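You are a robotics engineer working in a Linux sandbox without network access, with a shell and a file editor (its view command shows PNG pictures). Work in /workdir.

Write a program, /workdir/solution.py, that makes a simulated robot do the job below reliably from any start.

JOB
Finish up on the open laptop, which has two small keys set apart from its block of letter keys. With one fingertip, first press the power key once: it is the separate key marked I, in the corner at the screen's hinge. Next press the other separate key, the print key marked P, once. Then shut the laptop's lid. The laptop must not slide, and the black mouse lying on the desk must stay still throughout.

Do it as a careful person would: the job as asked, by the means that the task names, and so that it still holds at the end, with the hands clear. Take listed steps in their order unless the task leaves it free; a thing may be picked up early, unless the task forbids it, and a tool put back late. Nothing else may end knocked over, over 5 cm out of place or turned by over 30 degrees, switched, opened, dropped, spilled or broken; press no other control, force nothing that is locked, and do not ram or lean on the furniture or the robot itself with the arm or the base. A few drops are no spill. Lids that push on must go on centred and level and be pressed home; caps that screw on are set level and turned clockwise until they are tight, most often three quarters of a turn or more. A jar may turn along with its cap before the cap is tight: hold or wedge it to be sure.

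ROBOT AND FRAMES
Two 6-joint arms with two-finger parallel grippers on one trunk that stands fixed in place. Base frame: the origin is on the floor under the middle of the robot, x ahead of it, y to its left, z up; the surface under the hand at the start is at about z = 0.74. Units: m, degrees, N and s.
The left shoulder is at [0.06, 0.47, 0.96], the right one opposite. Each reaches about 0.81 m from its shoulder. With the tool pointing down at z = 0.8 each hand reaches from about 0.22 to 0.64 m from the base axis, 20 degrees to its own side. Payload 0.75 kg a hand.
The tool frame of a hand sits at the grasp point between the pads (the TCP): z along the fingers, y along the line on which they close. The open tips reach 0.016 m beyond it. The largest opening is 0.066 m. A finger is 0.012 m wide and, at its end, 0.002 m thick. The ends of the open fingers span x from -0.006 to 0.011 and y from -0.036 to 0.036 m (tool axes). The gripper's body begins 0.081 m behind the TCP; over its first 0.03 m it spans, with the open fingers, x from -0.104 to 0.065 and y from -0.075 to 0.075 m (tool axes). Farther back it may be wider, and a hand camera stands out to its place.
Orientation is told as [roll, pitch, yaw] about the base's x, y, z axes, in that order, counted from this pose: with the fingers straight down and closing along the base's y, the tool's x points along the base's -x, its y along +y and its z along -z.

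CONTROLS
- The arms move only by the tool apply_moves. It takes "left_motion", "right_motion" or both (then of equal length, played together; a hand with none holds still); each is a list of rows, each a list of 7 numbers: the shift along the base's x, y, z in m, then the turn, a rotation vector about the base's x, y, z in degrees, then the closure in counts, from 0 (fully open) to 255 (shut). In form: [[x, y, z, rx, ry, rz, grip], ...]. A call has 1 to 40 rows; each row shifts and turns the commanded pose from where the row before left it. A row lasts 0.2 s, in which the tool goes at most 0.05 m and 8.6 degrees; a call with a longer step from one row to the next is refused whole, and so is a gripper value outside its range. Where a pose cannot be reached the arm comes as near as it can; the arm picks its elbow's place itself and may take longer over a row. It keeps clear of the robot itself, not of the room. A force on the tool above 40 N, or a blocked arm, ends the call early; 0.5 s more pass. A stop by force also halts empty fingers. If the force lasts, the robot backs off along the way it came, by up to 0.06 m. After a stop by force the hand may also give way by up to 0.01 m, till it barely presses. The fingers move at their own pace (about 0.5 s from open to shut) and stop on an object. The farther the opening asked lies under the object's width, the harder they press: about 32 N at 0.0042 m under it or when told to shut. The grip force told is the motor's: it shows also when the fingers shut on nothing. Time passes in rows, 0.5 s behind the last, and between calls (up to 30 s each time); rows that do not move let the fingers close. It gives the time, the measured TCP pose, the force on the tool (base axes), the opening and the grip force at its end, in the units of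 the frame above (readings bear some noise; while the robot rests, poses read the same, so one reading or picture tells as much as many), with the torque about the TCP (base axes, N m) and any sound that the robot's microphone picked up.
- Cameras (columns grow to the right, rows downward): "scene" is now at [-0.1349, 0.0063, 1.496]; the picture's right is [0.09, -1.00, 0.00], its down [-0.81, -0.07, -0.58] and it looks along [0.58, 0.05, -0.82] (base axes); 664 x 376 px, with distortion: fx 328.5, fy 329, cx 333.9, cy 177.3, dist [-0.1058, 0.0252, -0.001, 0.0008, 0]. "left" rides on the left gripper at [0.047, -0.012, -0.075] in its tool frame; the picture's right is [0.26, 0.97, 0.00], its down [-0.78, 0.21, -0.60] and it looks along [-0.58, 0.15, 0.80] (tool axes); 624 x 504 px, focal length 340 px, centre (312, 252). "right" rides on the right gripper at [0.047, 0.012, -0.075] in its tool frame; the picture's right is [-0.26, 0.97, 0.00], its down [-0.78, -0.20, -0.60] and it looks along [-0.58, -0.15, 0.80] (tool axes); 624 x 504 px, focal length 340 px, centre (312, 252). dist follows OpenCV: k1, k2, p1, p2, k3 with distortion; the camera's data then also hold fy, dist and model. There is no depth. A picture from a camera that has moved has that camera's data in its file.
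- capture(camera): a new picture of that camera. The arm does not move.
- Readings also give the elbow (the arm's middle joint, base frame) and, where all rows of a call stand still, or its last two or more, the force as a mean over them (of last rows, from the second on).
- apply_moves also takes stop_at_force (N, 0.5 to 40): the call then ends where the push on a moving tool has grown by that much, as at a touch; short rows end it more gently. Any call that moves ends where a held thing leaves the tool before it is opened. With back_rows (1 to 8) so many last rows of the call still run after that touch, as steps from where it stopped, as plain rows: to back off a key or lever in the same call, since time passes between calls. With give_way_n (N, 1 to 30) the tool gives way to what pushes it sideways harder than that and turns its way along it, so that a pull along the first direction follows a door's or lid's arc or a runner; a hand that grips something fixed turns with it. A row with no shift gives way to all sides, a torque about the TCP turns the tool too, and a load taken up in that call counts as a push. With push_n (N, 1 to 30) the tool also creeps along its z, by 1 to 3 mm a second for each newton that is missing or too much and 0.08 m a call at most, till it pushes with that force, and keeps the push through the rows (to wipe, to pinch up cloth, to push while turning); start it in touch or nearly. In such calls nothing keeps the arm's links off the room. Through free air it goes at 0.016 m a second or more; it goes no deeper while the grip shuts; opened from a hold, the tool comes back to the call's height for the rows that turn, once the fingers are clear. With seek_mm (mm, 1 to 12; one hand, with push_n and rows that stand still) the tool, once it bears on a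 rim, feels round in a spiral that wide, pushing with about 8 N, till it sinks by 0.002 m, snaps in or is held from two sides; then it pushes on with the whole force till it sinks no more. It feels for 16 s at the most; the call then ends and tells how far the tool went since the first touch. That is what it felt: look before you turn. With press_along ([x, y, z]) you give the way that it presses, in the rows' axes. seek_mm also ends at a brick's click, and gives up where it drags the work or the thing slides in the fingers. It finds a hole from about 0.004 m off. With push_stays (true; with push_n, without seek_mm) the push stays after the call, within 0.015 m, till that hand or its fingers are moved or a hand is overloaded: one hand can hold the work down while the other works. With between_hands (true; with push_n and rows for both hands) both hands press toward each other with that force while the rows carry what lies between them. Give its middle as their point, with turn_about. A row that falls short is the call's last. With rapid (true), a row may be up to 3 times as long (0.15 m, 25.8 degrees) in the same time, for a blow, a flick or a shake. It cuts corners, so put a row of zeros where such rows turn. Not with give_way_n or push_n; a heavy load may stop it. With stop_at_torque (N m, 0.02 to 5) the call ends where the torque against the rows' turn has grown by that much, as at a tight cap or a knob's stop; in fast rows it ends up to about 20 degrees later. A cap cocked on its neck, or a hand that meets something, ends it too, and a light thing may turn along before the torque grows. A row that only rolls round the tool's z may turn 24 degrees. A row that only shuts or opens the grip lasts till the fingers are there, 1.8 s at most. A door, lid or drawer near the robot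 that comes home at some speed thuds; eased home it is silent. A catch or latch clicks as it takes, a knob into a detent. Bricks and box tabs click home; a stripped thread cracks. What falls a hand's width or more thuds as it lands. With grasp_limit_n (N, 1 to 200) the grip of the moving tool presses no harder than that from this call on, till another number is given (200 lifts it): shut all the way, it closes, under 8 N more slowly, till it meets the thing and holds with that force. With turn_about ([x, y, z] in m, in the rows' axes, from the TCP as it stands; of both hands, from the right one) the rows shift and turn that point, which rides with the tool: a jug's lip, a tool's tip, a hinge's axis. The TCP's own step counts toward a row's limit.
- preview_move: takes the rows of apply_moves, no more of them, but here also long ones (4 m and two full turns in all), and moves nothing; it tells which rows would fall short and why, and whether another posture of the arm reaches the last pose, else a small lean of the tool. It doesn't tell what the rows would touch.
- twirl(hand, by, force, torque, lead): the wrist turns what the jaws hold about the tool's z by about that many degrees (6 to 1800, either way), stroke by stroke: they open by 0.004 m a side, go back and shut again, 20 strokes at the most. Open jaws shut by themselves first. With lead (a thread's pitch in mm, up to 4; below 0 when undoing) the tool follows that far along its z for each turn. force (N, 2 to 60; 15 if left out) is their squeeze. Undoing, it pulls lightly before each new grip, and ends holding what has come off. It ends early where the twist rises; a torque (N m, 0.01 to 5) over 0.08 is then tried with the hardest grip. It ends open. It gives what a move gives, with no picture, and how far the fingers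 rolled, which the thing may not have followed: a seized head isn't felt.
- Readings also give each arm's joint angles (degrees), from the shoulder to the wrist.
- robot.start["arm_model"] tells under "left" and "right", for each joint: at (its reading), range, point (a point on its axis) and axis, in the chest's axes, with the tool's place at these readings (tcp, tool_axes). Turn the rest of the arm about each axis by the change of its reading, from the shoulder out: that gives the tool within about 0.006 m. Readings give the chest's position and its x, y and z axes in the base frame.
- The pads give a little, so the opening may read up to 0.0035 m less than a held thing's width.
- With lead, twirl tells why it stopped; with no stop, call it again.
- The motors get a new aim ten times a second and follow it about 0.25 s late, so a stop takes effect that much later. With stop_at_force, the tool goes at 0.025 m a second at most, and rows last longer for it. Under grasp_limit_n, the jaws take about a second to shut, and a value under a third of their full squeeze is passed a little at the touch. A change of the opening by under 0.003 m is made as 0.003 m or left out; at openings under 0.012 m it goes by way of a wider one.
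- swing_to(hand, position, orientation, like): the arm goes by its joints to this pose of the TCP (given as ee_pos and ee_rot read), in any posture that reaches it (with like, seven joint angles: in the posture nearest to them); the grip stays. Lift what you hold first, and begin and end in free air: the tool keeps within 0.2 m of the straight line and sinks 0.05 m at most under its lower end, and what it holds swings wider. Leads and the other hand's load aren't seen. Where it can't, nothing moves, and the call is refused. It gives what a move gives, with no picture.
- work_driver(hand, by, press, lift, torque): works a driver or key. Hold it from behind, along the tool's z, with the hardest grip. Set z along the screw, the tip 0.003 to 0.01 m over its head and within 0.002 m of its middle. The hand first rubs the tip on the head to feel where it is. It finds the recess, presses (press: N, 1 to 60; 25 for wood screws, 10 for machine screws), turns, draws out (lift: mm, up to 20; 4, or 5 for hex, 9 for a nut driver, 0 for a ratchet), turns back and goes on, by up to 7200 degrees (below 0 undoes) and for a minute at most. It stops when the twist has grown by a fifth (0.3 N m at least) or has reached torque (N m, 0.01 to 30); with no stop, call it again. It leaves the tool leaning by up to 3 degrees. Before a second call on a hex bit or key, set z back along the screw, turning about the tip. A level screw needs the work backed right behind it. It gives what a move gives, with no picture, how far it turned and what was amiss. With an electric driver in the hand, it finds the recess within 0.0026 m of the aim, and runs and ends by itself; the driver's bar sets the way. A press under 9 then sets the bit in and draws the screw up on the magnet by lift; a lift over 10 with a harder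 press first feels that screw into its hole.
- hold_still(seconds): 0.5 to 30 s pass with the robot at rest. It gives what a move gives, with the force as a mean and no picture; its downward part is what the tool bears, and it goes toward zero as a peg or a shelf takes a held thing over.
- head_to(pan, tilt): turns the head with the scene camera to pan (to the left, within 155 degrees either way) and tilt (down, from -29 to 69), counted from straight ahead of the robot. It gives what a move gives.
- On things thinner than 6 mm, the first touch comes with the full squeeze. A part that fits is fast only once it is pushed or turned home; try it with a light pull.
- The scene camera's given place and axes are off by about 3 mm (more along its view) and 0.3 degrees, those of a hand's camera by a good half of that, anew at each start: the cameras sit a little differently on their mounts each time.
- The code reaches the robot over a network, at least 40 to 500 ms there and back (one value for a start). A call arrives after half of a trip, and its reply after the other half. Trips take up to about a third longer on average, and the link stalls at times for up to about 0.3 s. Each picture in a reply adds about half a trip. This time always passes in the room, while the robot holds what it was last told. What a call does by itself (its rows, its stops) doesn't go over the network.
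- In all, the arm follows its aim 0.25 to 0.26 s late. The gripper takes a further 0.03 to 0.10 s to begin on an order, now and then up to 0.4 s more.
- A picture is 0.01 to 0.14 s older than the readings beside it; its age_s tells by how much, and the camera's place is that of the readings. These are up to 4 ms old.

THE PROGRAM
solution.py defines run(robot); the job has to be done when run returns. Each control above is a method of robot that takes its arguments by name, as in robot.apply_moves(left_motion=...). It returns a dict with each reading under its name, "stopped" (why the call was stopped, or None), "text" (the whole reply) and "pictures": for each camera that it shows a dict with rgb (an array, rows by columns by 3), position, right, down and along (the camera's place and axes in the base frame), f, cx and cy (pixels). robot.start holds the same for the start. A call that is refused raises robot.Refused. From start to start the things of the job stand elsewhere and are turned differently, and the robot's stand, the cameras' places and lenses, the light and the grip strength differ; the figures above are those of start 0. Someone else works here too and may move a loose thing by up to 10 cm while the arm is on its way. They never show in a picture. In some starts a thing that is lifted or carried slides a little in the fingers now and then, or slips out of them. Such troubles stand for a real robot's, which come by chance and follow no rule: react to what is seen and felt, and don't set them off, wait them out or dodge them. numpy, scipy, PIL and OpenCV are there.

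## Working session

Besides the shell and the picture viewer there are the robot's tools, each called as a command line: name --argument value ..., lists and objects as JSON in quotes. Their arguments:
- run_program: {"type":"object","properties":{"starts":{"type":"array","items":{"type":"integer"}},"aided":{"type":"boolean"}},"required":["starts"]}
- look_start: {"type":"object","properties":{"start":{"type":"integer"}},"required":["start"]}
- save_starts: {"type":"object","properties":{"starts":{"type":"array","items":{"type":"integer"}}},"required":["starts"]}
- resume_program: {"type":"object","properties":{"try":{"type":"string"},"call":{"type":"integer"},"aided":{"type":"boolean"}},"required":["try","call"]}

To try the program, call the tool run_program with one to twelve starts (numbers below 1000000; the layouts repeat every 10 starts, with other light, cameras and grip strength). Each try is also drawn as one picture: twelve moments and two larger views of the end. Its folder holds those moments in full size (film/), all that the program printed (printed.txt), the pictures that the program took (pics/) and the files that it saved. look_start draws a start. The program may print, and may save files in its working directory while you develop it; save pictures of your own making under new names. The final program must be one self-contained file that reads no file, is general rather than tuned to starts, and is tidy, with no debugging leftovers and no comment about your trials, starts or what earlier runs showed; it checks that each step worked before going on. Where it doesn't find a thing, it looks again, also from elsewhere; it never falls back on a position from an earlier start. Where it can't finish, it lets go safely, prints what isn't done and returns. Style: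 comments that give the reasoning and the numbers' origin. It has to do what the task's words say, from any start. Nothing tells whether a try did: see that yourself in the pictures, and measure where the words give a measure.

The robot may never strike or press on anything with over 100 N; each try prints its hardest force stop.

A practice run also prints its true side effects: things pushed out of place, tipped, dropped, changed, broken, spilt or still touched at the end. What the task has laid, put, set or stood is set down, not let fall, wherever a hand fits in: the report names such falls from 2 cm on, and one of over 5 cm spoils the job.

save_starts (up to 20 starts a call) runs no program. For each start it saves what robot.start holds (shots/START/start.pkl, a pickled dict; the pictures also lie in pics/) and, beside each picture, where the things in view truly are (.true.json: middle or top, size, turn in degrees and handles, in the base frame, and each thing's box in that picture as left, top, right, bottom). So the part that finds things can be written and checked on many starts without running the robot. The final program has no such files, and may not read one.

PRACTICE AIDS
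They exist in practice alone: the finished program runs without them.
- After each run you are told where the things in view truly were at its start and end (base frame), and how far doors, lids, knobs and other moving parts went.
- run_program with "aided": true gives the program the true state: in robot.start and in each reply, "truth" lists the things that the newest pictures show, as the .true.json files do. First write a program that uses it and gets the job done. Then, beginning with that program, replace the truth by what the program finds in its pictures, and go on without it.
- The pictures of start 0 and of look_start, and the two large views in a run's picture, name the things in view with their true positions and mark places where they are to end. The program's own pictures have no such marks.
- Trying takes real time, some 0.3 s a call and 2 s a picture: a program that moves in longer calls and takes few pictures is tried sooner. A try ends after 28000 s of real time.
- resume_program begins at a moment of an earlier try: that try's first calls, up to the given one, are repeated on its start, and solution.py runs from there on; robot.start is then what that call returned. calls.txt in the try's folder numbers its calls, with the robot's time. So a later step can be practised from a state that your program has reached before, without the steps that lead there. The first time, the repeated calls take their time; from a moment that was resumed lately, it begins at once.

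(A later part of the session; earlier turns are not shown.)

```bash
cd /workdir; ls; ls dev; ls runs | tail -8; wc -l dev/main.py; sed -n 1,330p dev/main.py
```

```text
dev
pics
runs
shots
solution.py
start0
agg.py
avg.py
ba.py
comp.py
comp_006_start0.npy
comp_006_start4.npy
comp_006_start8.npy
comp_007_start1.npy
comp_007_start2.npy
creep.py
exp11.py
exp14.py
exp17.py
exp18.py
exp19.py
exp20.py
exp21.py
exp22.py
exp24.py
exp25.py
exp26.py
exp27.py
exp28.py
exp29.py
exp3.py
exp30.py
exp31.py
exp5.py
exp6.py
exp7.py
exp9.py
expbase.py
expbase2.py
fing.py
k2.py
kin.py
lib.py
m_left.png
m_right.png
m_scene.png
main.py
main_old.py
mk.py
mont.py
n.sh
o.py
par.py
plot.py
rect.py
replay.py
scenes.pkl
seq.py
sheet.py
sing.py
st.py
st2.py
sum.py
t.png
t1.py
t2.py
t3.py
t4.py
tips.py
toy
tr.py
v.py
vis.py
wrap.py
z.py
031_start21
031_start24
031_start29
031_start31
031_start34
031_start39
031_start4
031_start9
616 dev/main.py
"""Press a laptop's power key, then its print key, then shut its lid.

The scene camera finds the laptop to a few millimetres.  The arms' readings are
off by more than a key is wide, so each hand is then guided by its own camera,
which takes its true place from the white glyphs on the keys.  One fingertip of
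the right hand presses the keys; one hand takes the lid's edge between its open
fingers and leads it down.

Lengths are in metres, angles in degrees, poses are 4x4 matrices.  The laptop's
frame has its origin in the middle of the deck, x toward the hinge, y to the
user's left and z up.
"""
import cv2
import numpy as np
from numpy.linalg import inv, norm
from scipy.ndimage import map_coordinates
from scipy.optimize import least_squares
from scipy.spatial import cKDTree
from scipy.spatial.transform import Rotation

# The laptop's build, in its own frame.  Where it stands is found from pictures.
DECK_Z = 0.759  # desk at 0.74, plus the mat, plus a 16 mm body
HALF_DEPTH, HALF_WIDTH = 0.122, 0.172
HINGE = np.array([0.119, 0.0, 0.005])
LID_LENGTH, LID_THICKNESS = 0.240, 0.0075
LID_UPRIGHT = 100  # a working angle of the screen; only the middle of a search
POWER_KEY = np.array([0.092, -0.150, 0.003])  # the middles of the keys' tops
PRINT_KEY = np.array([0.0303, -0.150, 0.003])
LETTERS = [[0.0733 - 0.022 * row, 0.1486 - 0.0045 * row - 0.0234 * col, -0.001]
           for row, count in enumerate((10, 9, 9, 7)) for col in range(count)]
GLYPHS = np.array(LETTERS + [POWER_KEY, PRINT_KEY])

# The open finger on the tool's +y side: the end of its outline as the hand's
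# camera sees it, and the point of it that touches things (tool axes).
FINGER = np.array([[10.5, 50.0, -5.0], [8.1, 33.9, 16.6], [-2.2, 33.6, 15.8], [-10.6, 36.1, -5.0]]) / 1000
FINGERTIP = np.array([-0.001, 0.0345, 0.016])
FINGERS_DOWN = np.diag([-1.0, 1.0, -1.0])
UP = np.array([0.0, 0.0, 1.0])

# How far the glyphs may lie from where a hand's camera expects them: 6 degrees
# of error in the readings at 0.4 m, plus some millimetres; and, once the camera
# has been located, less than the pitch of the keys.
FIRST_SIGHT, FOLLOWING = 0.07, 0.018
ATTEMPTS = 4  # at each step of the job


class Trouble(Exception):
    """Something is not as it should be; the step has to begin anew."""


# ---------------------------------------------------------------- geometry

def pose(rotation=np.eye(3), position=(0, 0, 0)):
    matrix = np.eye(4)
    matrix[:3, :3], matrix[:3, 3] = rotation, position
    return matrix


def turn(axes, degrees):
    return Rotation.from_euler(axes, degrees, degrees=True).as_matrix()


def spin(vector):
    """The rotation by a rotation vector in radians."""
    return Rotation.from_rotvec(vector).as_matrix()


def carry(frame, points):
    return np.asarray(points, float) @ frame[:3, :3].T + frame[:3, 3]


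def shifted(frame, shift):
    return pose(frame[:3, :3], frame[:3, 3] + shift)


def placed(rotation, point, where):
    """The pose of that rotation which puts the tool's `point` at `where`."""
    return pose(rotation, where - rotation @ point)


def on_lid(angle, radius, y, behind=LID_THICKNESS):
    """A point of the lid's back, in the laptop's frame; angle 0 is shut."""
    c, s = np.cos(np.radians(angle)), np.sin(np.radians(angle))
    return HINGE + [behind * s - radius * c, y, behind * c + radius * s]


# ---------------------------------------------------------------- pictures

def camera_pose(picture):
    axes = np.array([picture["right"], picture["down"], picture["along"]]).T
    return pose(Rotation.from_matrix(axes).as_matrix(), picture["position"])


def project(picture, camera, points):
    """The pixels at which a camera in that pose shows the points (OpenCV's lens model)."""
    local = carry(inv(camera), points)
    depth = np.maximum(local[..., 2], 1e-3)
    x, y = np.clip(local[..., 0] / depth, -2, 2), np.clip(local[..., 1] / depth, -2, 2)
    k1, k2, p1, p2, k3 = picture.get("dist", (0,) * 5)
    r2 = x * x + y * y
    k = 1 + r2 * (k1 + r2 * (k2 + r2 * k3))
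    u = x * k + 2 * p1 * x * y + p2 * (r2 + 2 * x * x)
    v = y * k + 2 * p2 * x * y + p1 * (r2 + 2 * y * y)
    return np.stack([picture["f"] * u + picture["cx"] - 0.5,
                     picture.get("fy", picture["f"]) * v + picture["cy"] - 0.5], -1)


def plan_view(picture, camera, image, xs, ys):
    """The image redrawn as if the plane z = 0 were seen from straight above."""
    x, y = np.meshgrid(xs, ys, indexing="ij")
    pixels = project(picture, camera, np.stack([x, y, 0 * x], -1)).astype(np.float32)
    return cv2.remap(image.astype(np.float32), pixels[..., 0], pixels[..., 1], cv2.INTER_LINEAR)


def brightness(picture):
    """Logarithmic, so that contrasts don't depend on the light; the 20 keeps grain out of the blacks."""
    return np.log(picture["rgb"].max(2).astype(np.float32) + 20)


def sample(image, pixels):
    return map_coordinates(image, [pixels[..., 1], pixels[..., 0]], order=1, cval=np.nan)


def search_desk(picture, around, span, yaws, cell):
    """The best (score, yaw, frame) of a dark slab with a block of light glyphs, within span of around."""
    # The slab's front face shows as 7 mm more of it; the side of the hinge is
    # left out, since the dark screen rises there.
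    xs = np.arange(-HALF_DEPTH - 0.03, HALF_DEPTH - 0.005, cell)
    ys = np.arange(-HALF_WIDTH - 0.02, HALF_WIDTH + 0.02, cell)
    x, y = np.meshgrid(xs, ys, indexing="ij")

    def detail(image):
        """Keeps what has about the size of a glyph."""
        return cv2.GaussianBlur(image, (0, 0), 0.002 / cell) - cv2.GaussianBlur(image, (0, 0), 0.009 / cell)

    outside = np.maximum(-HALF_DEPTH - 0.007 - x, abs(y) - HALF_WIDTH)
    slab = np.clip(outside / cell + 0.5, 0, 1).astype(np.float32)
    dots = sum(np.exp(-((x - gx) ** 2 + (y - gy) ** 2) / (2 * 0.004 ** 2)) for gx, gy, _ in GLYPHS)
    (top, bottom), (left, right) = np.searchsorted(xs, [-0.01, 0.09]), np.searchsorted(ys, [-0.16, 0.16])
    dots = detail(dots.astype(np.float32))[top:bottom, left:right]

    n = int(span / cell)
    wide_x, wide_y = (v[0] + cell * np.arange(-n, len(v) + n) for v in (xs, ys))
    image, found = brightness(picture), []
    for yaw in yaws:
        frame = pose(turn("z", yaw), around)
        plan = plan_view(picture, inv(frame) @ camera_pose(picture), image, wide_x, wide_y)
        block = detail(plan)[top:bottom + 2 * n, left:right + 2 * n]
        score = (cv2.matchTemplate(plan, slab, cv2.TM_CCOEFF_NORMED)
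                 + cv2.matchTemplate(block, dots, cv2.TM_CCOEFF_NORMED)) / 2
        row, col = np.unravel_index(score.argmax(), score.shape)
        found.append((score.max(), yaw, frame @ pose(position=[(row - n) * cell, (col - n) * cell, 0])))
    return max(found, key=lambda entry: entry[0])


def open_laptop_in(picture):
    """The laptop's frame if the scene picture shows its keys, else None."""
    # Coarsely over all that the arms reach, then finely.  A dark slab without
    # the glyphs can score one half at most.
    _, yaw, frame = search_desk(picture, [0.42, 0.0, DECK_Z], 0.35, range(-45, 46, 3), 0.004)
    score, _, frame = search_desk(picture, frame[:3, 3], 0.012, yaw + np.arange(-2.5, 2.6, 0.5), 0.001)
    return frame if score > 0.65 else None


def finger_outlines(picture, mount):
    return [project(picture, mount, FINGER * [1, side, 1]) for side in (-1, 1)]


def clear_of_fingers(picture, mount):
    """True at the pixels that the hand's own fingers don't cover."""
    mask = np.zeros(picture["rgb"].shape[:2], np.uint8)
    for upper, a, b, lower in finger_outlines(picture, mount):
        corners = np.array([a + 20 * (upper - a), a, b, b + 20 * (lower - b)]).astype(np.int32)
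        cv2.fillPoly(mask, [corners], 1)
    return cv2.dilate(mask, np.ones((7, 7), np.uint8)) == 0


def fit_mount(pictures, mount):
    """Shifts a hand camera's given place until the fingers' outlines fit those in its pictures."""
    # The dark fingers stay put while the background changes, so the brightest
    # of several pictures shows their whole outline.
    picture = pictures[0]
    image = cv2.GaussianBlur(np.max([p["rgb"].max(2) for p in pictures], 0).astype(np.float32), (0, 0), 1.0)
    points, outward = [], []
    for side, outline in zip((-1, 1), finger_outlines(picture, mount)):
        corners = FINGER * [1, side, 1]
        for i in range(3):
            along = (outline[i + 1] - outline[i]) / norm(outline[i + 1] - outline[i])
            points += list(np.linspace(corners[i], corners[i + 1], 14)[2:-2])
            outward += [side * np.array([-along[1], along[0]])] * 10
    # Over three times the mount's stated error in steps of 1 mm, then in steps of 0.2 mm.
    for span, count, width in ((0.009, 19, 3.0), (0.001, 11, 1.0)):
        shifts = np.stack(np.meshgrid(*[np.linspace(-span, span, count)] * 3), -1).reshape(-1, 1, 3)
        pixels, across = project(picture, mount, points - shifts), width * np.array(outward)
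        contrast = (sample(image, pixels + across) - sample(image, pixels - across)).mean(1)
        mount = shifted(mount, shifts[contrast.argmax(), 0])
    return mount


def find_marks(picture, camera, clear, margin):
    """The middles of light marks of a glyph's size (4 to 16 mm) on the deck's plane."""
    cell = 0.0005
    xs = np.arange(-0.01 - margin, 0.105 + margin, cell)
    ys = np.arange(-0.165 - margin, 0.165 + margin, cell)
    grey = plan_view(picture, camera, picture["rgb"].mean(2), xs, ys)
    seen = plan_view(picture, camera, clear, xs, ys) > 0.99
    if not seen.any():
        return np.empty((0, 3))
    grey = cv2.GaussianBlur(np.where(seen, grey, np.median(grey[seen])), (0, 0), 0.8)
    seen = cv2.erode(seen.astype(np.uint8), np.ones((3, 3), np.uint8)) > 0
    # An opening wider than any stroke leaves the ground; a mark is half again as bright.
    ground = cv2.blur(cv2.morphologyEx(grey, cv2.MORPH_OPEN, np.ones((17, 17), np.uint8)), (5, 5))
    lift = (grey - ground) / (ground + 15)
    _, labels, boxes, _ = cv2.connectedComponentsWithStats((lift > 0.3).astype(np.uint8))
    marks = []
    for label, (col, row, width, height, area) in enumerate(boxes):
        box = np.s_[row:row + height, col:col + width]
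        if label == 0 or not (8 <= height <= 32 and width <= 32 and area >= 12):
            continue
        mark = np.where(labels[box] == label, lift[box], 0)
        if mark.max() < 0.5 or not seen[box][mark > 0].all():
            continue
        # Glyphs are centred on their keys by their boxes, not by their ink.
        rows, cols = np.nonzero(mark > 0.5 * np.percentile(mark[mark > 0], 90))
        marks.append([xs[row] + cell * (rows.min() + rows.max()) / 2,
                      ys[col] + cell * (cols.min() + cols.max()) / 2, 0.0])
    return np.array(marks).reshape(-1, 3)


def pair_glyphs(picture, camera, pixels, gate):
    """The glyphs that have a mark within gate (m) of them, and those marks' pixels."""
    gap, nearest = cKDTree(pixels).query(project(picture, camera, GLYPHS))
    glyphs = np.nonzero(gap * abs(carry(inv(camera), GLYPHS)[:, 2]) / picture["f"] < gate)[0]
    return glyphs, pixels[nearest[glyphs]]


def fit_camera(picture, start, points, pixels, stiffness):
    """The pose that shows points at pixels; a turn from start costs stiffness pixels a radian."""
    def moved(v):
        return pose(spin(v[:3]) @ start[:3, :3], start[:3, 3] + v[3:])

    def misses(v):
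        return np.r_[(project(picture, moved(v), points) - pixels).ravel(), stiffness * v[:3]]

    return moved(least_squares(misses, np.zeros(6), loss="soft_l1", x_scale=[1, 1, 1, 0.15, 0.15, 0.15]).x)


def settle_camera(picture, camera, pixels, stiffness):
    """Pairs and fits by turns, from a third of the keys' pitch down; gives the pose and the glyphs that fit."""
    fitted = camera
    for gate in (0.008, 0.005, 0.002):
        glyphs, seen = pair_glyphs(picture, fitted, pixels, gate)
        if len(glyphs) < 4:
            return camera, glyphs[:0]
        fitted = fit_camera(picture, camera, GLYPHS[glyphs], seen, stiffness)
    return fitted, pair_glyphs(picture, fitted, pixels, 0.0015)[0]


def glyphs_in_view(picture, camera, clear):
    corners = GLYPHS[:, None] + 0.007 * np.array([[1, 1, 0], [1, -1, 0], [-1, 1, 0], [-1, -1, 0]])
    return sample(clear.astype(float), project(picture, camera, corners)).min(1) > 0.99


def locate_camera(picture, guess, clear, reach):
    """A hand camera's true pose in the laptop's frame, or None if the glyphs aren't within reach of the guess."""
    marks = find_marks(picture, guess, clear, reach)
    if len(marks) < 4:
        return None
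    # Any mark may be any glyph.  The letters form a grid, so shifts by a whole
    # key score nearly as well as the right one: the best six are fitted in full.
    first = reach > FOLLOWING
    tree, guesses = cKDTree(marks[:, :2]), []
    for yaw in range(-9, 10, 3) if first else [0]:
        model = (GLYPHS @ turn("z", yaw).T)[:, :2]
        shifts = (marks[:, None, :2] - model).reshape(-1, 2)
        shifts = shifts[norm(shifts, axis=1) < reach]
        scores = np.exp(-(tree.query(model + shifts[:, None])[0] / 0.005) ** 2).sum(1)
        guesses += [(score, yaw, shift) for score, shift in zip(scores, shifts)]
    pixels, taken, fits = project(picture, guess, marks), [], [(None, [])]
    for _, yaw, shift in sorted(guesses, key=lambda entry: -entry[0]):
        if len(taken) < 6 and all(norm(shift - other) > 0.012 for other in taken):
            taken.append(shift)
            start = inv(pose(turn("z", yaw), [*shift, 0])) @ guess
            fits.append(settle_camera(picture, start, pixels, 10 if first else 60))
    camera, glyphs = max(fits, key=lambda fit: len(fit[1]))
    if len(glyphs) < (20 if first else 4):
        return None
    # The two separate keys lie off the grid, so they expose a fit that is a key out.
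    in_view = glyphs_in_view(picture, camera, clear)
    matched = np.isin(np.arange(len(GLYPHS)), glyphs)
    keys_agree = matched[-2:].any() or not (first or in_view[-2:].any())
    return camera if keys_agree and (matched & in_view).sum() >= 0.7 * in_view.sum() else None


def lid_angle_in(picture, camera, clear):
    """The angle of the open lid, from its dark top edge against the lighter room, or None."""
    image = np.where(clear, brightness(picture), np.nan)
    angles, scores = LID_UPRIGHT + np.arange(-15, 15, 0.1), []
    for angle in angles:
        edge, beyond = (project(picture, camera, [on_lid(a, LID_LENGTH, y) for y in np.linspace(-0.16, 0.16, 80)])
                        for a in (angle, angle + 1))
        along = (edge[-1] - edge[0]) / norm(edge[-1] - edge[0])
        across = np.array([along[1], -along[0]])
        across *= 2 * np.sign(across @ (beyond - edge).mean(0))
        # Capped, so that only a step along most of the edge counts.
        step = np.clip(sample(image, edge + across) - sample(image, edge - across), -0.5, 0.5)
        scores.append(np.nansum(step) / max(np.isfinite(step).sum(), 20))
    return angles[np.argmax(scores)] if max(scores) > 0.2 else None


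def screen_is_lit(picture, camera):
    """Whether the foot of the screen is brighter than the deck before it; for a hand over the power key."""
    image = brightness(picture)
    screen = [on_lid(LID_UPRIGHT, r, y, 0.0) for r in np.linspace(0.025, 0.06, 8) for y in np.linspace(-0.14, 0, 20)]
    deck = [[0.1, y, 0.0] for y in np.linspace(-0.13, 0, 20)]
    screen, deck = (np.nanmedian(sample(image, project(picture, camera, points))) for points in (screen, deck))
    return screen > deck


# ---------------------------------------------------------------- the arms

class Hand:
    """One arm, its fingers always open.  `aim` is the commanded pose, `read` the pose as its motors tell it."""

    def __init__(self, robot, side):
        self.robot, self.side = robot, side
        self.sign = 1 if side == "left" else -1
        self.model = robot.start["arm_model"][side]
        self.shoulder = np.add(self.model["point"][1], robot.start["chest position"])
        self.clicks = 0
```

```bash
cd /workdir; sed -n 330,700p dev/main.py; cat dev/wrap.py
```

```text
        self.clicks = 0
        self.take_readings(robot.start)
        self.aim = self.read
        self.mount = inv(self.read) @ camera_pose(robot.start["pictures"][side])

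    def take_readings(self, reply):
        self.read = pose(turn("xyz", reply[f"{self.side}_ee_rot"]) @ FINGERS_DOWN, reply[f"{self.side}_ee_pos"])
        self.force = reply[f"{self.side}_wrist_force"]
        self.swivel = reply[f"{self.side}_joint angles"][0]

    def listen(self, reply):
        self.clicks += sum(line.count("click") for line in reply["text"].splitlines() if line.startswith("heard"))

    def picture(self):
        reply = self.robot.capture(camera=self.side)
        self.listen(reply)
        return reply["pictures"][self.side]

    def move(self, *poses, step=0.03, roughly=False):
        """Goes straight through the poses, by at most step and 7.5 degrees a row (the limit is 8.6)."""
        rows, last = [], self.aim
        for target in poses:
            shift = target[:3, 3] - last[:3, 3]
            twist = Rotation.from_matrix(target[:3, :3] @ last[:3, :3].T).as_rotvec(degrees=True)
            count = max(1, int(np.ceil(max(norm(shift) / step, norm(twist) / 7.5))))
            rows += [[*(shift / count).tolist(), *(twist / count).tolist(), 0]] * count
            last = target
        for first in range(0, len(rows), 40):
            reply = self.robot.apply_moves(**{f"{self.side}_motion": rows[first:first + 40]})
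            self.listen(reply)
            self.take_readings(reply)
            if reply["stopped"] or "out of reach" in reply["text"] and not roughly:
                self.aim = self.read
                raise Trouble(f"the {self.side} arm fell short ({reply['stopped'] or 'out of reach'})")
        self.aim = last

    def shoulder_axis(self):
        """The axis of the second joint, which the first one carries round."""
        first, second = np.array(self.model["axis"][:2])
        return spin(np.radians(self.swivel - self.model["at"][0]) * first) @ second

    def nod_direction(self):
        """The way that the fingertip goes in a nod, for each unit of rise."""
        way = np.cross(self.shoulder_axis(), carry(self.aim, FINGERTIP) - self.shoulder)
        return way / way[2]

    def nod(self, *rises):
        """Brings the fingertip to these heights over its present one, a row each, by the shoulder alone.

        In a straight move several joints stick and let go by turns, and the tip
        wanders by millimetres.  With one joint moving, it keeps to one line.
        """
        axis = self.shoulder_axis()
        per_metre = axis / np.cross(axis, carry(self.aim, FINGERTIP) - self.shoulder)[2]
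        self.move(*[placed(spin(per_metre * rise), self.shoulder, self.shoulder) @ self.aim for rise in rises],
                  step=0.049)

    def reaches(self, tool):
        """Whether the wrist gets there with the elbow still a little bent."""
        _, shoulder, _, elbow, _, wrist, _ = np.array(self.model["point"])
        centre = carry(tool, [0, 0, -norm(wrist - self.model["tcp"])])
        return norm(centre - self.shoulder) < 0.96 * (norm(elbow - shoulder) + norm(wrist - elbow))

    def park_pose(self, yaw=0):
        """Near its own shoulder, high over the desk and out of the scene camera's way."""
        return pose(turn("z", yaw) @ FINGERS_DOWN, self.shoulder + [0.18, -0.16 * self.sign, 0.16])

    def park(self):
        """Straight up until the fingers are above an upright lid, then aside."""
        raised = shifted(self.aim, UP * max(0.0, DECK_Z + LID_LENGTH + 0.08 - self.aim[2, 3]))
        # The right wrist may be round by half a turn, and has to unwind the way it came.
        yaw = Rotation.from_matrix(self.aim[:3, :3] @ FINGERS_DOWN).as_euler("zyx", degrees=True)[0]
        yaw = (yaw + 135) % 360 - 135 if self.side == "right" else yaw
        self.move(raised, self.park_pose(yaw / 2), self.park_pose(), roughly=True)
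        # Rows are relative, so whatever one fell short by would stay; this call is absolute.
        self.take_readings(self.robot.swing_to(hand=self.side, position=self.aim[:3, 3].tolist(), orientation=[0, 0, 0],
                                               like=self.robot.start[f"{self.side}_joint angles"]))


class Guide:
    """Knows where a hand truly is in the laptop's frame, and steers one of its fingertips there."""

    def __init__(self, hand, laptop, fingertip):
        self.hand, self.laptop, self.fingertip = hand, laptop, fingertip
        self.mount = hand.mount  # where the camera truly sits on the tool
        self.correction = inv(laptop)  # from the tool's pose as read to its true one

    def tool(self):
        return self.correction @ self.hand.read

    def camera(self):
        return self.tool() @ self.mount

    def tip(self):
        return carry(self.tool(), self.fingertip)

    def look(self, reach=FOLLOWING):
        """Takes a picture and renews the correction; the laptop is lost if the glyphs don't fit."""
        picture = self.hand.picture()
        clear = clear_of_fingers(picture, self.mount)
        # Close to the deck few glyphs may be in view; over so short a way the readings will do.
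        if self.tip()[2] > 0.03 or glyphs_in_view(picture, self.camera(), clear).sum() >= 6:
            camera = locate_camera(picture, self.camera(), clear, reach)
            if camera is None:
                raise Trouble("the keys are not where they were last seen")
            self.correction = camera @ inv(self.hand.read @ self.mount)
        return picture

    def aim_for(self, where, rotation=None):
        """The command that takes the fingertip to `where`, if the arm trails it as it does now."""
        axes, aim = self.laptop[:3, :3], self.hand.aim
        change = np.eye(3) if rotation is None else axes @ rotation @ self.tool()[:3, :3].T @ axes.T
        return placed(change @ aim[:3, :3], self.fingertip, carry(aim, self.fingertip) + axes @ (where - self.tip()))

    def steer(self, where, rotation=None, reach=FOLLOWING):
        self.hand.move(self.aim_for(where, rotation), step=0.015)
        return self.look(reach)


def find_laptop(robot):
    """Looks with the head as it stands, then straight ahead, to both sides and farther out."""
    for head in (None, (0, 48), (25, 48), (-25, 48), (0, 35)):
        if head:
            robot.head_to(pan=head[0], tilt=head[1])
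        laptop = open_laptop_in(robot.capture(camera="scene")["pictures"]["scene"])
        if laptop is not None:
            return laptop
    raise Trouble("no open laptop is in sight")


def elsewhere(attempt):
    """A shift that gives each new attempt another point of view."""
    return np.array([[0, 0, 0], [-0.02, 0.04, 0], [-0.03, -0.03, 0.02], [0, 0.02, -0.03]][attempt % 4])


# ---------------------------------------------------------------- the keys

# The hand is turned round, so that its slim side faces the screen, leans away
# from the screen by 25 degrees, and is rolled so that the idle finger passes
# 14 mm (66 mm x sin 12) above the letter keys.
PRESS_TURN = turn("xyz", [12, -25, 12]) @ turn("z", 180) @ FINGERS_DOWN
HOVER = 0.002  # the stroke begins this far over the key
# It ends this far under the key's top: 3 mm of travel, 3 mm for error in the
# tip's height, and 4 mm, which the soft joints turn into about 3 N.
STROKE = 0.010


class KeyPresser:
    def __init__(self, hand):
        self.hand = hand
        self.guide = None

    def find_keys(self, attempt):
        """Brings the hand from its parking place to a view of the whole keyboard."""
        hand = self.hand
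        guide = Guide(hand, find_laptop(hand.robot), FINGERTIP)
        pictures = [hand.picture()]
        for yaw in (45, 90, 135):
            hand.move(hand.park_pose(yaw))
            pictures.append(hand.picture())
        hand.move(guide.laptop @ placed(PRESS_TURN, FINGERTIP, POWER_KEY + [-0.07, 0, 0.27] + elsewhere(attempt)))
        guide.mount = fit_mount(pictures + [hand.picture()], hand.mount)
        guide.look(FIRST_SIGHT)
        self.guide = guide

    def hover(self, key):
        """Brings the fingertip just over the key; gives the picture from there."""
        hand, guide = self.hand, self.guide
        # The upper places lie back from the screen.  The last steps all go down,
        # so that the joints' slack is taken up before the stroke.
        guide.steer(key + [-0.04, 0, 0.14], PRESS_TURN, FIRST_SIGHT)
        offset = np.zeros(3)
        for _ in range(3):
            guide.steer(key + [-0.012, 0, 0.075])
            for height in (0.045, 0.028, 0.018):
                slant = guide.laptop[:3, :3].T @ hand.nod_direction()
                guide.steer(key + slant * 0.018 + UP * (height - 0.018) - offset)
            hand.nod(*np.linspace(0, key[2] + HOVER - guide.tip()[2], 6)[1:])
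            picture = guide.look()
            miss = guide.tip() - key - slant * (guide.tip() - key)[2]
            if norm(miss) < 0.0035:  # a quarter of the key's width
                return picture
            offset += miss
            hand.nod(0.02, 0.04)
        raise Trouble("the fingertip does not come to rest over the key")

    def stroke(self, key):
        """Down and up once.  Both are brisk: a key that dwells near its switching point may bounce."""
        hand, before = self.hand, self.hand.clicks
        try:
            hand.nod(key[2] - STROKE - self.guide.tip()[2])
            # The key switches a little before it clicks, so it isn't let go half pressed.
            for _ in range(4):
                if hand.clicks == before:
                    hand.nod(-0.003)
        finally:
            # The shoulder's friction swallows about 20 mm of a reversal.
            hand.nod(0.035, 0.055)

    def press(self, key, attempt):
        if self.guide is None:
            self.find_keys(attempt)
        picture = self.hover(key)
        self.stroke(key)


# ---------------------------------------------------------------- the lid

PUSH_RADIUS = LID_LENGTH - 0.035  # the far fingertip stays on the lid even with 2 cm of error
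RUN_UP = 9  # degrees behind the lid: that puts its edge midway between the fingers


class LidCloser:
    def __init__(self, hand, laptop):
        self.hand = hand
        self.guide = Guide(hand, laptop, FINGERTIP * [1, hand.sign, 1])
        # As upright and as near the lid's middle as the arm's length allows.
        holds = [(lean, hand.sign * y) for lean in (10, 15, 20, 25, 30) for y in (0.04, 0.07, 0.10)]
        for self.lean, self.y in holds:
            if hand.reaches(shifted(laptop @ self.tool_at(LID_UPRIGHT + RUN_UP), 0.04 * UP)):
                break

    def tool_at(self, angle, drawn_back=0.0):
        """The pose with the far fingertip on the lid's back at that angle, the near one before its edge."""
        hand = self.hand
        # The fingers point away from the shoulder for reach, and straight down toward the end.
        axis = np.cross(HINGE - carry(inv(self.guide.laptop), hand.shoulder), UP)
        lean = np.radians(self.lean) * np.clip((angle - 20) / 70, 0, 1)
        rotation = spin(axis / norm(axis) * lean) @ turn("z", -90 * hand.sign) @ FINGERS_DOWN
        return placed(rotation, self.guide.fingertip + [0, 0, drawn_back], on_lid(angle, PUSH_RADIUS, self.y))

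    def survey(self, attempt):
        """From above and before the lid, where both the keys and its edge are in view; gives its angle."""
        view = shifted(self.tool_at(LID_UPRIGHT + RUN_UP, 0.11), [-0.12, 0, 0] + elsewhere(attempt))
        self.hand.move(self.guide.laptop @ view)
        picture = self.guide.look(FIRST_SIGHT)
        angle = lid_angle_in(picture, self.guide.camera(), clear_of_fingers(picture, self.guide.mount))
        if angle is None:
            raise Trouble("the lid's edge is not in sight")
        return angle

    def follow(self, tools, step):
        self.hand.move(*[self.guide.aim_for(carry(tool, self.guide.fingertip), tool[:3, :3]) for tool in tools],
                       step=step)

    def straddle(self, angle):
        self.follow([self.tool_at(angle + RUN_UP, 0.11)], 0.03)
        self.follow([self.tool_at(angle + RUN_UP, 0.07)], 0.015)
        self.guide.look(FIRST_SIGHT)
        self.follow([self.tool_at(angle + RUN_UP)], 0.012)

    def lead_down(self, angle):
        # One degree a row (2 cm/s) until the finger bears on the lid, then two.
        angles = np.r_[np.arange(angle + RUN_UP, angle - 5, -1.0), np.arange(angle - 5, 6, -2.0)]
        self.follow([self.tool_at(a) for a in angles], 0.02)

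    def ease_home(self):
        hand, free = self.hand, self.hand.force[2]
        for _ in range(20):
            before = hand.read[2, 3]
            hand.move(shifted(hand.aim, -0.003 * UP), step=0.001)
            free = min(free, hand.force[2])
            if before - hand.read[2, 3] < 0.0015 and hand.force[2] > free + 4:
                return self.guide.tip()[2] - HINGE[2] - LID_THICKNESS
        raise Trouble("the lid does not come home")


def shut_lid(robot, hands, attempt):
    laptop = find_laptop(robot)
    closer = LidCloser(min(hands, key=lambda hand: norm(hand.shoulder - carry(laptop, HINGE))), laptop)
    angle = closer.survey(attempt)
    closer.straddle(angle)
    closer.lead_down(angle)
    closer.ease_home()
    closer.hand.park()
    robot.capture(camera="scene")


def run(robot):
    hands = left, right = Hand(robot, "left"), Hand(robot, "right")
    for hand in hands:
        hand.park()
    presser = KeyPresser(right)
    presser.press(POWER_KEY, 0)
    presser.press(PRINT_KEY, 0)
    right.park()
    shut_lid(robot, hands, 0)


# ---- development wrapper
import pickle
np.set_printoptions(precision=1, suppress=True, linewidth=170)
NOTES = []
def note(*a):
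    NOTES.append(' '.join(f'{x:.2f}' if isinstance(x, (float, np.floating)) else str(x) for x in a))
class Spy:
    def __init__(s, r):
        s.r = r; s.start = r.start; s.Refused = r.Refused; s.log = []; s.last = r.start
    def __getattr__(s, n):
        def call(**k):
            rep = getattr(s.r, n)(**k)
            heard = [l for l in rep['text'].split('\n') if l.startswith('heard')]
            if heard: note('   ', heard[0], 'call', len(s.log))
            if rep.get('stopped'): note('STOPPED', rep['stopped'])
            if 'time' in rep: s.last = rep
            if n == 'capture':
                rep['reading'] = {a: b for a, b in s.last.items() if a not in ('pictures', 'truth')}
                s.log.append((k['camera'], rep))
            return rep
        return call
def _tr(robot):
    T = {t['name']: t for t in robot.last.get('truth', [])}
    return 'lid %s' % T.get('laptop lid', {}).get('now') if T else ''
def _after(cls, name, fn):
    old = getattr(cls, name)
    def new(self, *a, **k):
        try: r = old(self, *a, **k)
        except Exception as e: note('EXC in', name, repr(e)); raise
        fn(self, r, *a); return r
    setattr(cls, name, new)
_look = Guide.look
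def look(self, reach=FOLLOWING):
    before = self.tip()
    r = _look(self, reach)
    note(f'#{len(self.hand.robot.log)-1} tip', self.tip() * 1e3, 'change', (self.tip() - before) * 1e3, _tr(self.hand.robot))
    return r
Guide.look = look
_after(KeyPresser, 'hover', lambda s, r, key: note('HOVER', (s.guide.tip() - key) * 1e3, 'rot', Rotation.from_matrix(s.guide.tool()[:3, :3] @ PRESS_TURN.T).as_rotvec(degrees=True)))
_after(KeyPresser, 'stroke', lambda s, r, *a: note('STROKE clicks', s.hand.clicks))
def _lid(tag):
    def f(s, r, *a):
        t = s.guide.tip() - HINGE
        note(tag, r, 'lean', s.lean, s.y, 'r', norm(t[[0, 2]]) * 1e3, 'ang', np.degrees(np.arctan2(t[2], -t[0])), 'y', t[1] * 1e3, s.hand.force, _tr(s.hand.robot))
    return f
for _n in ('survey', 'straddle', 'lead_down', 'ease_home'): _after(LidCloser, _n, _lid(_n.upper()))
_run = run
def run(robot):
    spy = Spy(robot)
    try: _run(spy)
    finally:
        pickle.dump(spy.log, open('log.pkl', 'wb')); open('notes.txt', 'w').write('\n'.join(NOTES) + '\n')
```

```bash
cd /workdir; cat dev/exp31.py; cat dev/v.py | head -30; cat dev/par.py; cat dev/mk.py; ls runs | awk -F_ '{print $1}' | uniq -c | tail -14; cat runs/023_*/notes.txt | head -90
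```

```text
def run(robot):
    GRIP = [0]; raw = robot.apply_moves
    robot.apply_moves = lambda **k: raw(**{n: [r[:6] + [GRIP[0] if n[0] == 'r' else 0] for r in v] if n.endswith('motion') else v for n, v in k.items()})
    hands = left, hand = Hand(robot, "left"), Hand(robot, "right")
    for h in hands:
        h.park()
    P = KeyPresser(hand); P.find_keys(0); G = P.guide
    VARIANTS = PLAN[STARTS.index(round(robot.start['right_ee_pos'][0] + 3 * robot.start['left_ee_pos'][1], 4))]
    rng = np.random.default_rng(int(robot.start['right_ee_pos'][0] * 1e4))
    def T(n, k='now', d=np.nan): return {t['name']: t for t in robot.last.get('truth', [])}.get(n, {}).get(k, d)
    troubles = 0; key = POWER_KEY; fresh = True; offset = np.zeros(3); names = list(VARIANTS['strokes'])
    for k in range(VARIANTS['count']):
        if troubles > 3: break
        try:
            if G is None:
                GRIP[0] = 0; hand.park(); P.find_keys(0); G = P.guide; fresh = True
            if k % len(names) == 0: rng.shuffle(names)
            sn = names[k % len(names)]; opt = VARIANTS['strokes'][sn]
            ROT = turn("xyz", opt.get('rot', [12, -25, 12])) @ turn("z", 180) @ FINGERS_DOWN
            GRIP[0] = opt.get('grip', 0)
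            if fresh: G.steer(key + [-0.04, 0, 0.14], ROT, FIRST_SIGHT); G.steer(key + [-0.012, 0, 0.075], ROT)
            else: hand.move(G.aim_for(key + [-0.012, 0, 0.075], ROT), step=0.02)
            G.fingertip = FINGERTIP - [0, (0.0659 - robot.last['right_gripper_width']) / 2, 0]
            robot.log[:] = robot.log[-1:]; fresh = False
            slant = G.laptop[:3, :3].T @ hand.nod_direction()
            pic = G.steer(key + slant * 0.021 + UP * 0.024 - offset)
            lit = int(screen_is_lit(pic, G.camera()))
            hand.move(G.aim_for(key + slant * 0.021 + UP * 0.010 - offset), step=0.015)
            G.steer(key + slant * 0.021 - offset)
            for _ in range(3):
                if (G.tip() - key)[2] > 0.004: hand.nod(*np.linspace(0, key[2] + 0.002 - G.tip()[2], 4)[1:])
            l0 = T('laptop lid'); p0 = (G.tip() - key) * 1e3
            miss = G.tip() - key - slant * ((G.tip() - key)[2] + 0.003); offset += 0.3 * miss
            c0 = hand.clicks; stop = 0
            if norm(miss) < 0.0045 and p0[2] > -1.5:
                try: hand.nod(*opt['go']((G.tip() - key)[2] + 0.0028))
                except Trouble: stop = 1
            else: sn = 'skip'
            c1, p1 = hand.clicks, (G.tip() - key) * 1e3
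            try: hand.nod(0.035, 0.055)
            except Trouble: stop = 2; hand.nod(0.035, 0.055)
            note('PAR', sn, lit, c1 - c0, hand.clicks - c1, stop, l0, T('laptop lid'), *p0, *p1)
            if stop: note('RES stop'); G = None
        except (Trouble, robot.Refused) as e:
            note('RES trouble', str(e)[:100]); G = None; troubles += 1
    GRIP[0] = 0; hand.park()
def slow(over, step=0.001): return lambda now: np.linspace(0, -now - over, max(1, int(round((now + over) / step))) + 1)[1:]
def fast(over): return lambda now: [-now - over]
def tap(over): return lambda now: [-now - over, 0.01]
S = dict(f9=dict(go=fast(0.009)), f9g=dict(go=fast(0.009), grip=24), v25=dict(go=slow(0.008, 0.005)), slowg=dict(go=slow(0.007), grip=24),
         f15=dict(go=fast(0.015)), f9r=dict(go=fast(0.009), rot=[24, -20, 8]))
PLAN = [dict(strokes=S, count=90)] * 12
import sys,numpy as np,collections
A=collections.defaultdict(collections.Counter)
for f in sys.argv[1:]:
    L=[l.split() for l in open(f+'/notes.txt') if l.startswith(('PAR','RES'))]
    for i,r in enumerate(L):
        if r[0]=='RES':
            if r[1]!='stop': A['trouble'][' '.join(r[2:8])]+=1
            continue
        nx=[q for q in L[i+1:i+3] if q[0]=='PAR']
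        if not nx: continue
        lit,c,u,stop=map(int,r[2:6]); flip=int(nx[0][2])!=lit; l0,l1=map(float,r[6:8])
        for k in (r[1],'~'+f.split('start')[1]):
            a=A[k]
            if r[1]=='skip': a['skip']+=1; a['skipflip']+=flip; continue
            a['n']+=1; a['GOOD']+=c+u==1 and flip; a['none']+=c+u==0; a['multi']+=c+u>1; a['silent2']+=c+u==1 and not flip; a['multiflip']+=c+u>1 and flip
            a['noneflip']+=c+u==0 and flip; a['up']+=u>0; a['stop']+=stop>0
            if l0<104 and c: a['dl']+=round(100*(l1-l0)); a['ndl']+=1
for k in sorted(A):
    a=A[k]; dl=a.pop('dl',0)/max(1,a.pop('ndl',0)); print(k,' '.join(f'{n} {v}' for n,v in a.items() if v),'dlid %.0f'%dl)
import pickle,sys
st=[int(a) for a in sys.argv[2].split(',')]
ids=[]
for s in st:
    d=pickle.load(open(f'shots/{s}/start.pkl','rb'));ids.append(round(d['right_ee_pos'][0]+3*d['left_ee_pos'][1],4))
assert len(set(ids))==len(ids),ids
open('solution.py','w').write(open('dev/main.py').read()+open(sys.argv[1]).read()+f'STARTS={ids}\n'+open('dev/v.py').read()+open('dev/wrap.py').read())
      1 018
      1 019
      1 020
      6 021
      3 022
      3 023
     12 024
      6 025
      4 026
      4 027
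     12 028
      6 029
      6 030
     12 031
#6 tip [  19.  -154.4  267. ] change [-1.1  0.  -6.5] lid 100.2
#7 tip [  55.2 -147.9  149.5] change [ 5.  -4.1  1.1] lid 100.2
#8 tip [  79.8 -152.1   78. ] change [ 2.  -1.3  1.6] lid 100.2
#9 tip [  92.3 -151.9   44.1] change [ 0.8 -0.1  1.1] lid 100.2
#10 tip [  96.7 -147.7   30.6] change [-0.2  0.8  0.2] lid 100.2
#11 tip [  97.1 -146.    21.3] change [-0.6  1.4  0.4] lid 100.2
#12 tip [  93.5 -147.2    6. ] change [-0.9  1.5  0.7] lid 100.2
HOVER [1.5 2.8 3. ] rot [-1.1  0.9 -1.4]
    heard: click call 13
STROKE clicks 1
#13 tip [  -5.5 -141.4  153.3] change [-6.   2.1 -3.7] lid 100.8
#14 tip [  17.2 -148.9   93.4] change [ 3.  -1.5  1.2] lid 100.8
#15 tip [  31.2 -152.5   43.5] change [ 1.6 -0.1  0.9] lid 100.8
#16 tip [  35.4 -148.3   31.1] change [-0.2  1.5  0.4] lid 100.8
#17 tip [  34.6 -144.1   21.4] change [-0.3  1.5 -0.4] lid 100.8
#18 tip [  30.7 -146.     7.2] change [-0.   0.3  0.2] lid 100.8
HOVER [0.4 4.  4.2] rot [ 0.1 -0.2 -0.2]
    heard: click call 19
STROKE clicks 2
#20 tip [ 49.8 126.  301.5] change [ 7.9 -3.3 -0.2] lid 101.0
SURVEY 98.50 lean 20 0.10 r 304.44 ang 76.85 y 126.02 [-10.8, 9.2, -4.9] lid 101.0
EXC in straddle Trouble('the keys are not where they were last seen')
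#6 tip [  20.1 -167.3  265.5] change [  2.8 -12.4  -5.2] lid 100.2
#7 tip [  54.2 -147.8  151. ] change [ 8.1 -3.4  0.9] lid 100.2
#8 tip [  78.5 -154.    70.2] change [ 5.  -0.5  2.1] lid 100.2
#9 tip [  91.7 -148.1   47.3] change [0.3 0.5 0.6] lid 100.2
#10 tip [  96.3 -147.4   31.7] change [-0.2  0.5  0.1] lid 100.2
#11 tip [  98.2 -146.1   23.7] change [-0.2  0.4  0.5] lid 100.2
#12 tip [  94.2 -149.     6. ] change [-1.4  0.3 -0. ] lid 100.2
HOVER [2.2 1.  3. ] rot [-1.2  0.8 -1.7]
    heard: click, click call 13
STROKE clicks 2
#13 tip [  -3.1 -142.9  155.8] change [-10.7  -3.4  -8. ] lid 100.2
#14 tip [  19.5 -151.   100.5] change [4.1 0.1 1.1] lid 100.2
#15 tip [  28.  -151.6   43.6] change [ 2.7 -0.3  1.3] lid 100.2
#16 tip [  32.5 -148.2   30.6] change [-0.1  0.2  0.5] lid 100.2
#17 tip [  34.  -147.1   20.8] change [-0.6  0.1  0. ] lid 100.2
#18 tip [  32.5 -149.4    6.3] change [-0.5 -0.1 -0. ] lid 100.2
HOVER [2.2 0.6 3.3] rot [ 0.1 -1.3 -0.9]
    heard: click call 19
STROKE clicks 3
#20 tip [ 39.6 125.1 294.2] change [ 0.5 -2.4 -3.9] lid 100.6
SURVEY 97.20 lean 20 0.10 r 299.87 ang 74.65 y 125.14 [-11.0, 6.7, -5.1] lid 100.6
EXC in straddle Trouble('the keys are not where they were last seen')
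#6 tip [  21.5 -147.6  275. ] change [ 3.5  3.6 -0.7] lid 100.2
#7 tip [  51.4 -144.9  147.5] change [-4.1  4.2 -1.3] lid 100.2
#8 tip [  79.8 -150.7   77.6] change [-2.2  2.5 -1.6] lid 100.2
#9 tip [  91.5 -149.3   44. ] change [-0.7  2.7 -0. ] lid 100.2
#10 tip [  94.4 -146.1   31. ] change [0.3 2.7 0. ] lid 100.2
#11 tip [  95.7 -144.1   24. ] change [ 0.5  2.7 -0.5] lid 100.2
#12 tip [  95.  -148.9    5.3] change [ 0.2  2.  -0.3] lid 100.2
HOVER [3.  1.1 2.3] rot [-1.   0.9  1.3]
    heard: click call 13
STROKE clicks 1
#13 tip [   0.1 -141.   151.8] change [5.4 4.6 3.4] lid 100.6
#14 tip [  14.5 -147.7  102. ] change [-2.1  2.5 -0.6] lid 100.6
#15 tip [  27.7 -149.    43.1] change [-1.6  3.  -1. ] lid 100.6
#16 tip [  33.2 -145.4   30.3] change [ 0.2  2.6 -0.7] lid 100.6
#17 tip [  35.2 -145.    22.7] change [0.6 2.3 0.3] lid 100.6
#18 tip [  33.2 -149.3    9.1] change [-0.5  2.7  1. ] lid 100.6
HOVER [2.9 0.7 6.1] rot [ 1.2 -1.2  0.2]
    heard: click call 19
STROKE clicks 2
EXC in survey Trouble('the keys are not where they were last seen')
```

```bash
cd /workdir; grep -n "class LidCloser" -A110 dev/main_old.py; ls runs/022_start*/ runs/023_start*/
```

```text
runs/022_start1/:
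calls.txt
film
film.png
log.pkl
notes.txt
pics
printed.txt
solution.py

runs/022_start3/:
calls.txt
film
film.png
log.pkl
notes.txt
pics
printed.txt
solution.py

runs/022_start4/:
calls.txt
film
film.png
log.pkl
notes.txt
pics
printed.txt
solution.py

runs/023_start2/:
calls.txt
film
film.png
log.pkl
notes.txt
pics
printed.txt
solution.py

runs/023_start4/:
calls.txt
film
film.png
log.pkl
notes.txt
pics
printed.txt
solution.py

runs/023_start8/:
calls.txt
film
film.png
log.pkl
notes.txt
pics
printed.txt
solution.py
```

```bash
cd /workdir; grep -n "^def \|^class " dev/main_old.py; awk '/the lid$/,0' dev/main_old.py | head -150; cat runs/022_start4/notes.txt | tail -20
```

```text
31:class Trouble(Exception):
35:class LostSight(Exception):
41:def pose(rotation=np.eye(3), position=(0, 0, 0)):
47:def turn(axes, degrees):
51:def spin(vector):
55:def carry(frame, points):
59:def shifted(frame, shift):
63:def placed(rotation, point, where):
68:def on_lid(angle, radius, y=0.0, behind=LID_BACK):
76:def camera_pose(picture):
81:def project(picture, camera, points):
94:def plan_view(picture, camera, image, xs, ys):
100:def brightness(picture):
104:def sample(image, pixels):
108:def search_desk(picture, around, span, yaws, cell):
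136:def open_laptop_in(picture):
143:def lid_angle_in(picture, camera, angles, ys, clear=None, signed=True):
159:def finger_outlines(picture, mount):
163:def clear_of_fingers(picture, mount):
171:def fit_mount(pictures, mount):
190:def find_marks(picture, camera, clear, margin):
217:def pair_glyphs(picture, camera, pixels, gate):
223:def fit_camera(picture, start, points, pixels, stiffness):
233:def settle_camera(picture, camera, pixels, stiffness):
243:def glyphs_in_view(picture, camera, clear):
248:def locate_camera(picture, guess, clear, reach):
277:def screen_glow(picture, camera):
287:class Hand:
355:def scene_picture(robot):
359:def find_laptop(robot):
372:class KeyPresser:
442:def lid_tool(hand, laptop, lean):
448:def shut_lid(robot, hands):
497:def run(robot):
arc 22.33 r 208.16 26.17 lag [0.2 4.3 7.7] [3.1, -1.8, 7.0]
  #8 scene keys 0.00 0.00 lid 6.20 [0.429, 0.079, 0.751] [0.499, -0.197, 0.76]
arc 4.33 r 206.82 8.17 lag [-0.6  4.5  7.1] [2.8, -1.9, 7.2]
  #9 scene keys 0.00 0.00 lid 5.00 [0.429, 0.079, 0.75] [0.499, -0.197, 0.76]
home 4.00 5.40 17.77
  #10 scene keys 0.00 0.00 lid 4.20 [0.429, 0.079, 0.751] [0.499, -0.197, 0.76]
home 3.10 6.50 14.67
  #11 scene keys 0.00 0.00 lid 3.40 [0.429, 0.079, 0.751] [0.499, -0.197, 0.76]
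home 2.80 6.50 11.93
  #12 scene keys 0.00 0.00 lid 2.40 [0.429, 0.079, 0.751] [0.499, -0.197, 0.76]
home 3.50 6.60 8.49
  #13 scene keys 0.00 0.00 lid 1.60 [0.429, 0.079, 0.751] [0.499, -0.197, 0.76]
home 2.70 6.50 5.73
  #14 scene keys 0.00 0.00 lid 0.40 [0.429, 0.079, 0.751] [0.499, -0.197, 0.76]
home 4.20 5.80 1.47
  #15 scene keys 0.00 0.00 lid -0.00 [0.429, 0.079, 0.75] [0.499, -0.197, 0.76]
home 1.70 9.40 -0.18
  #16 scene keys 0.00 0.00 lid -0.00 [0.429, 0.078, 0.75] [0.499, -0.197, 0.759]
home 0.40 16.00 -0.51
  #17 scene keys 0.00 0.00 lid -0.00 None [0.5, -0.197, 0.76]
```

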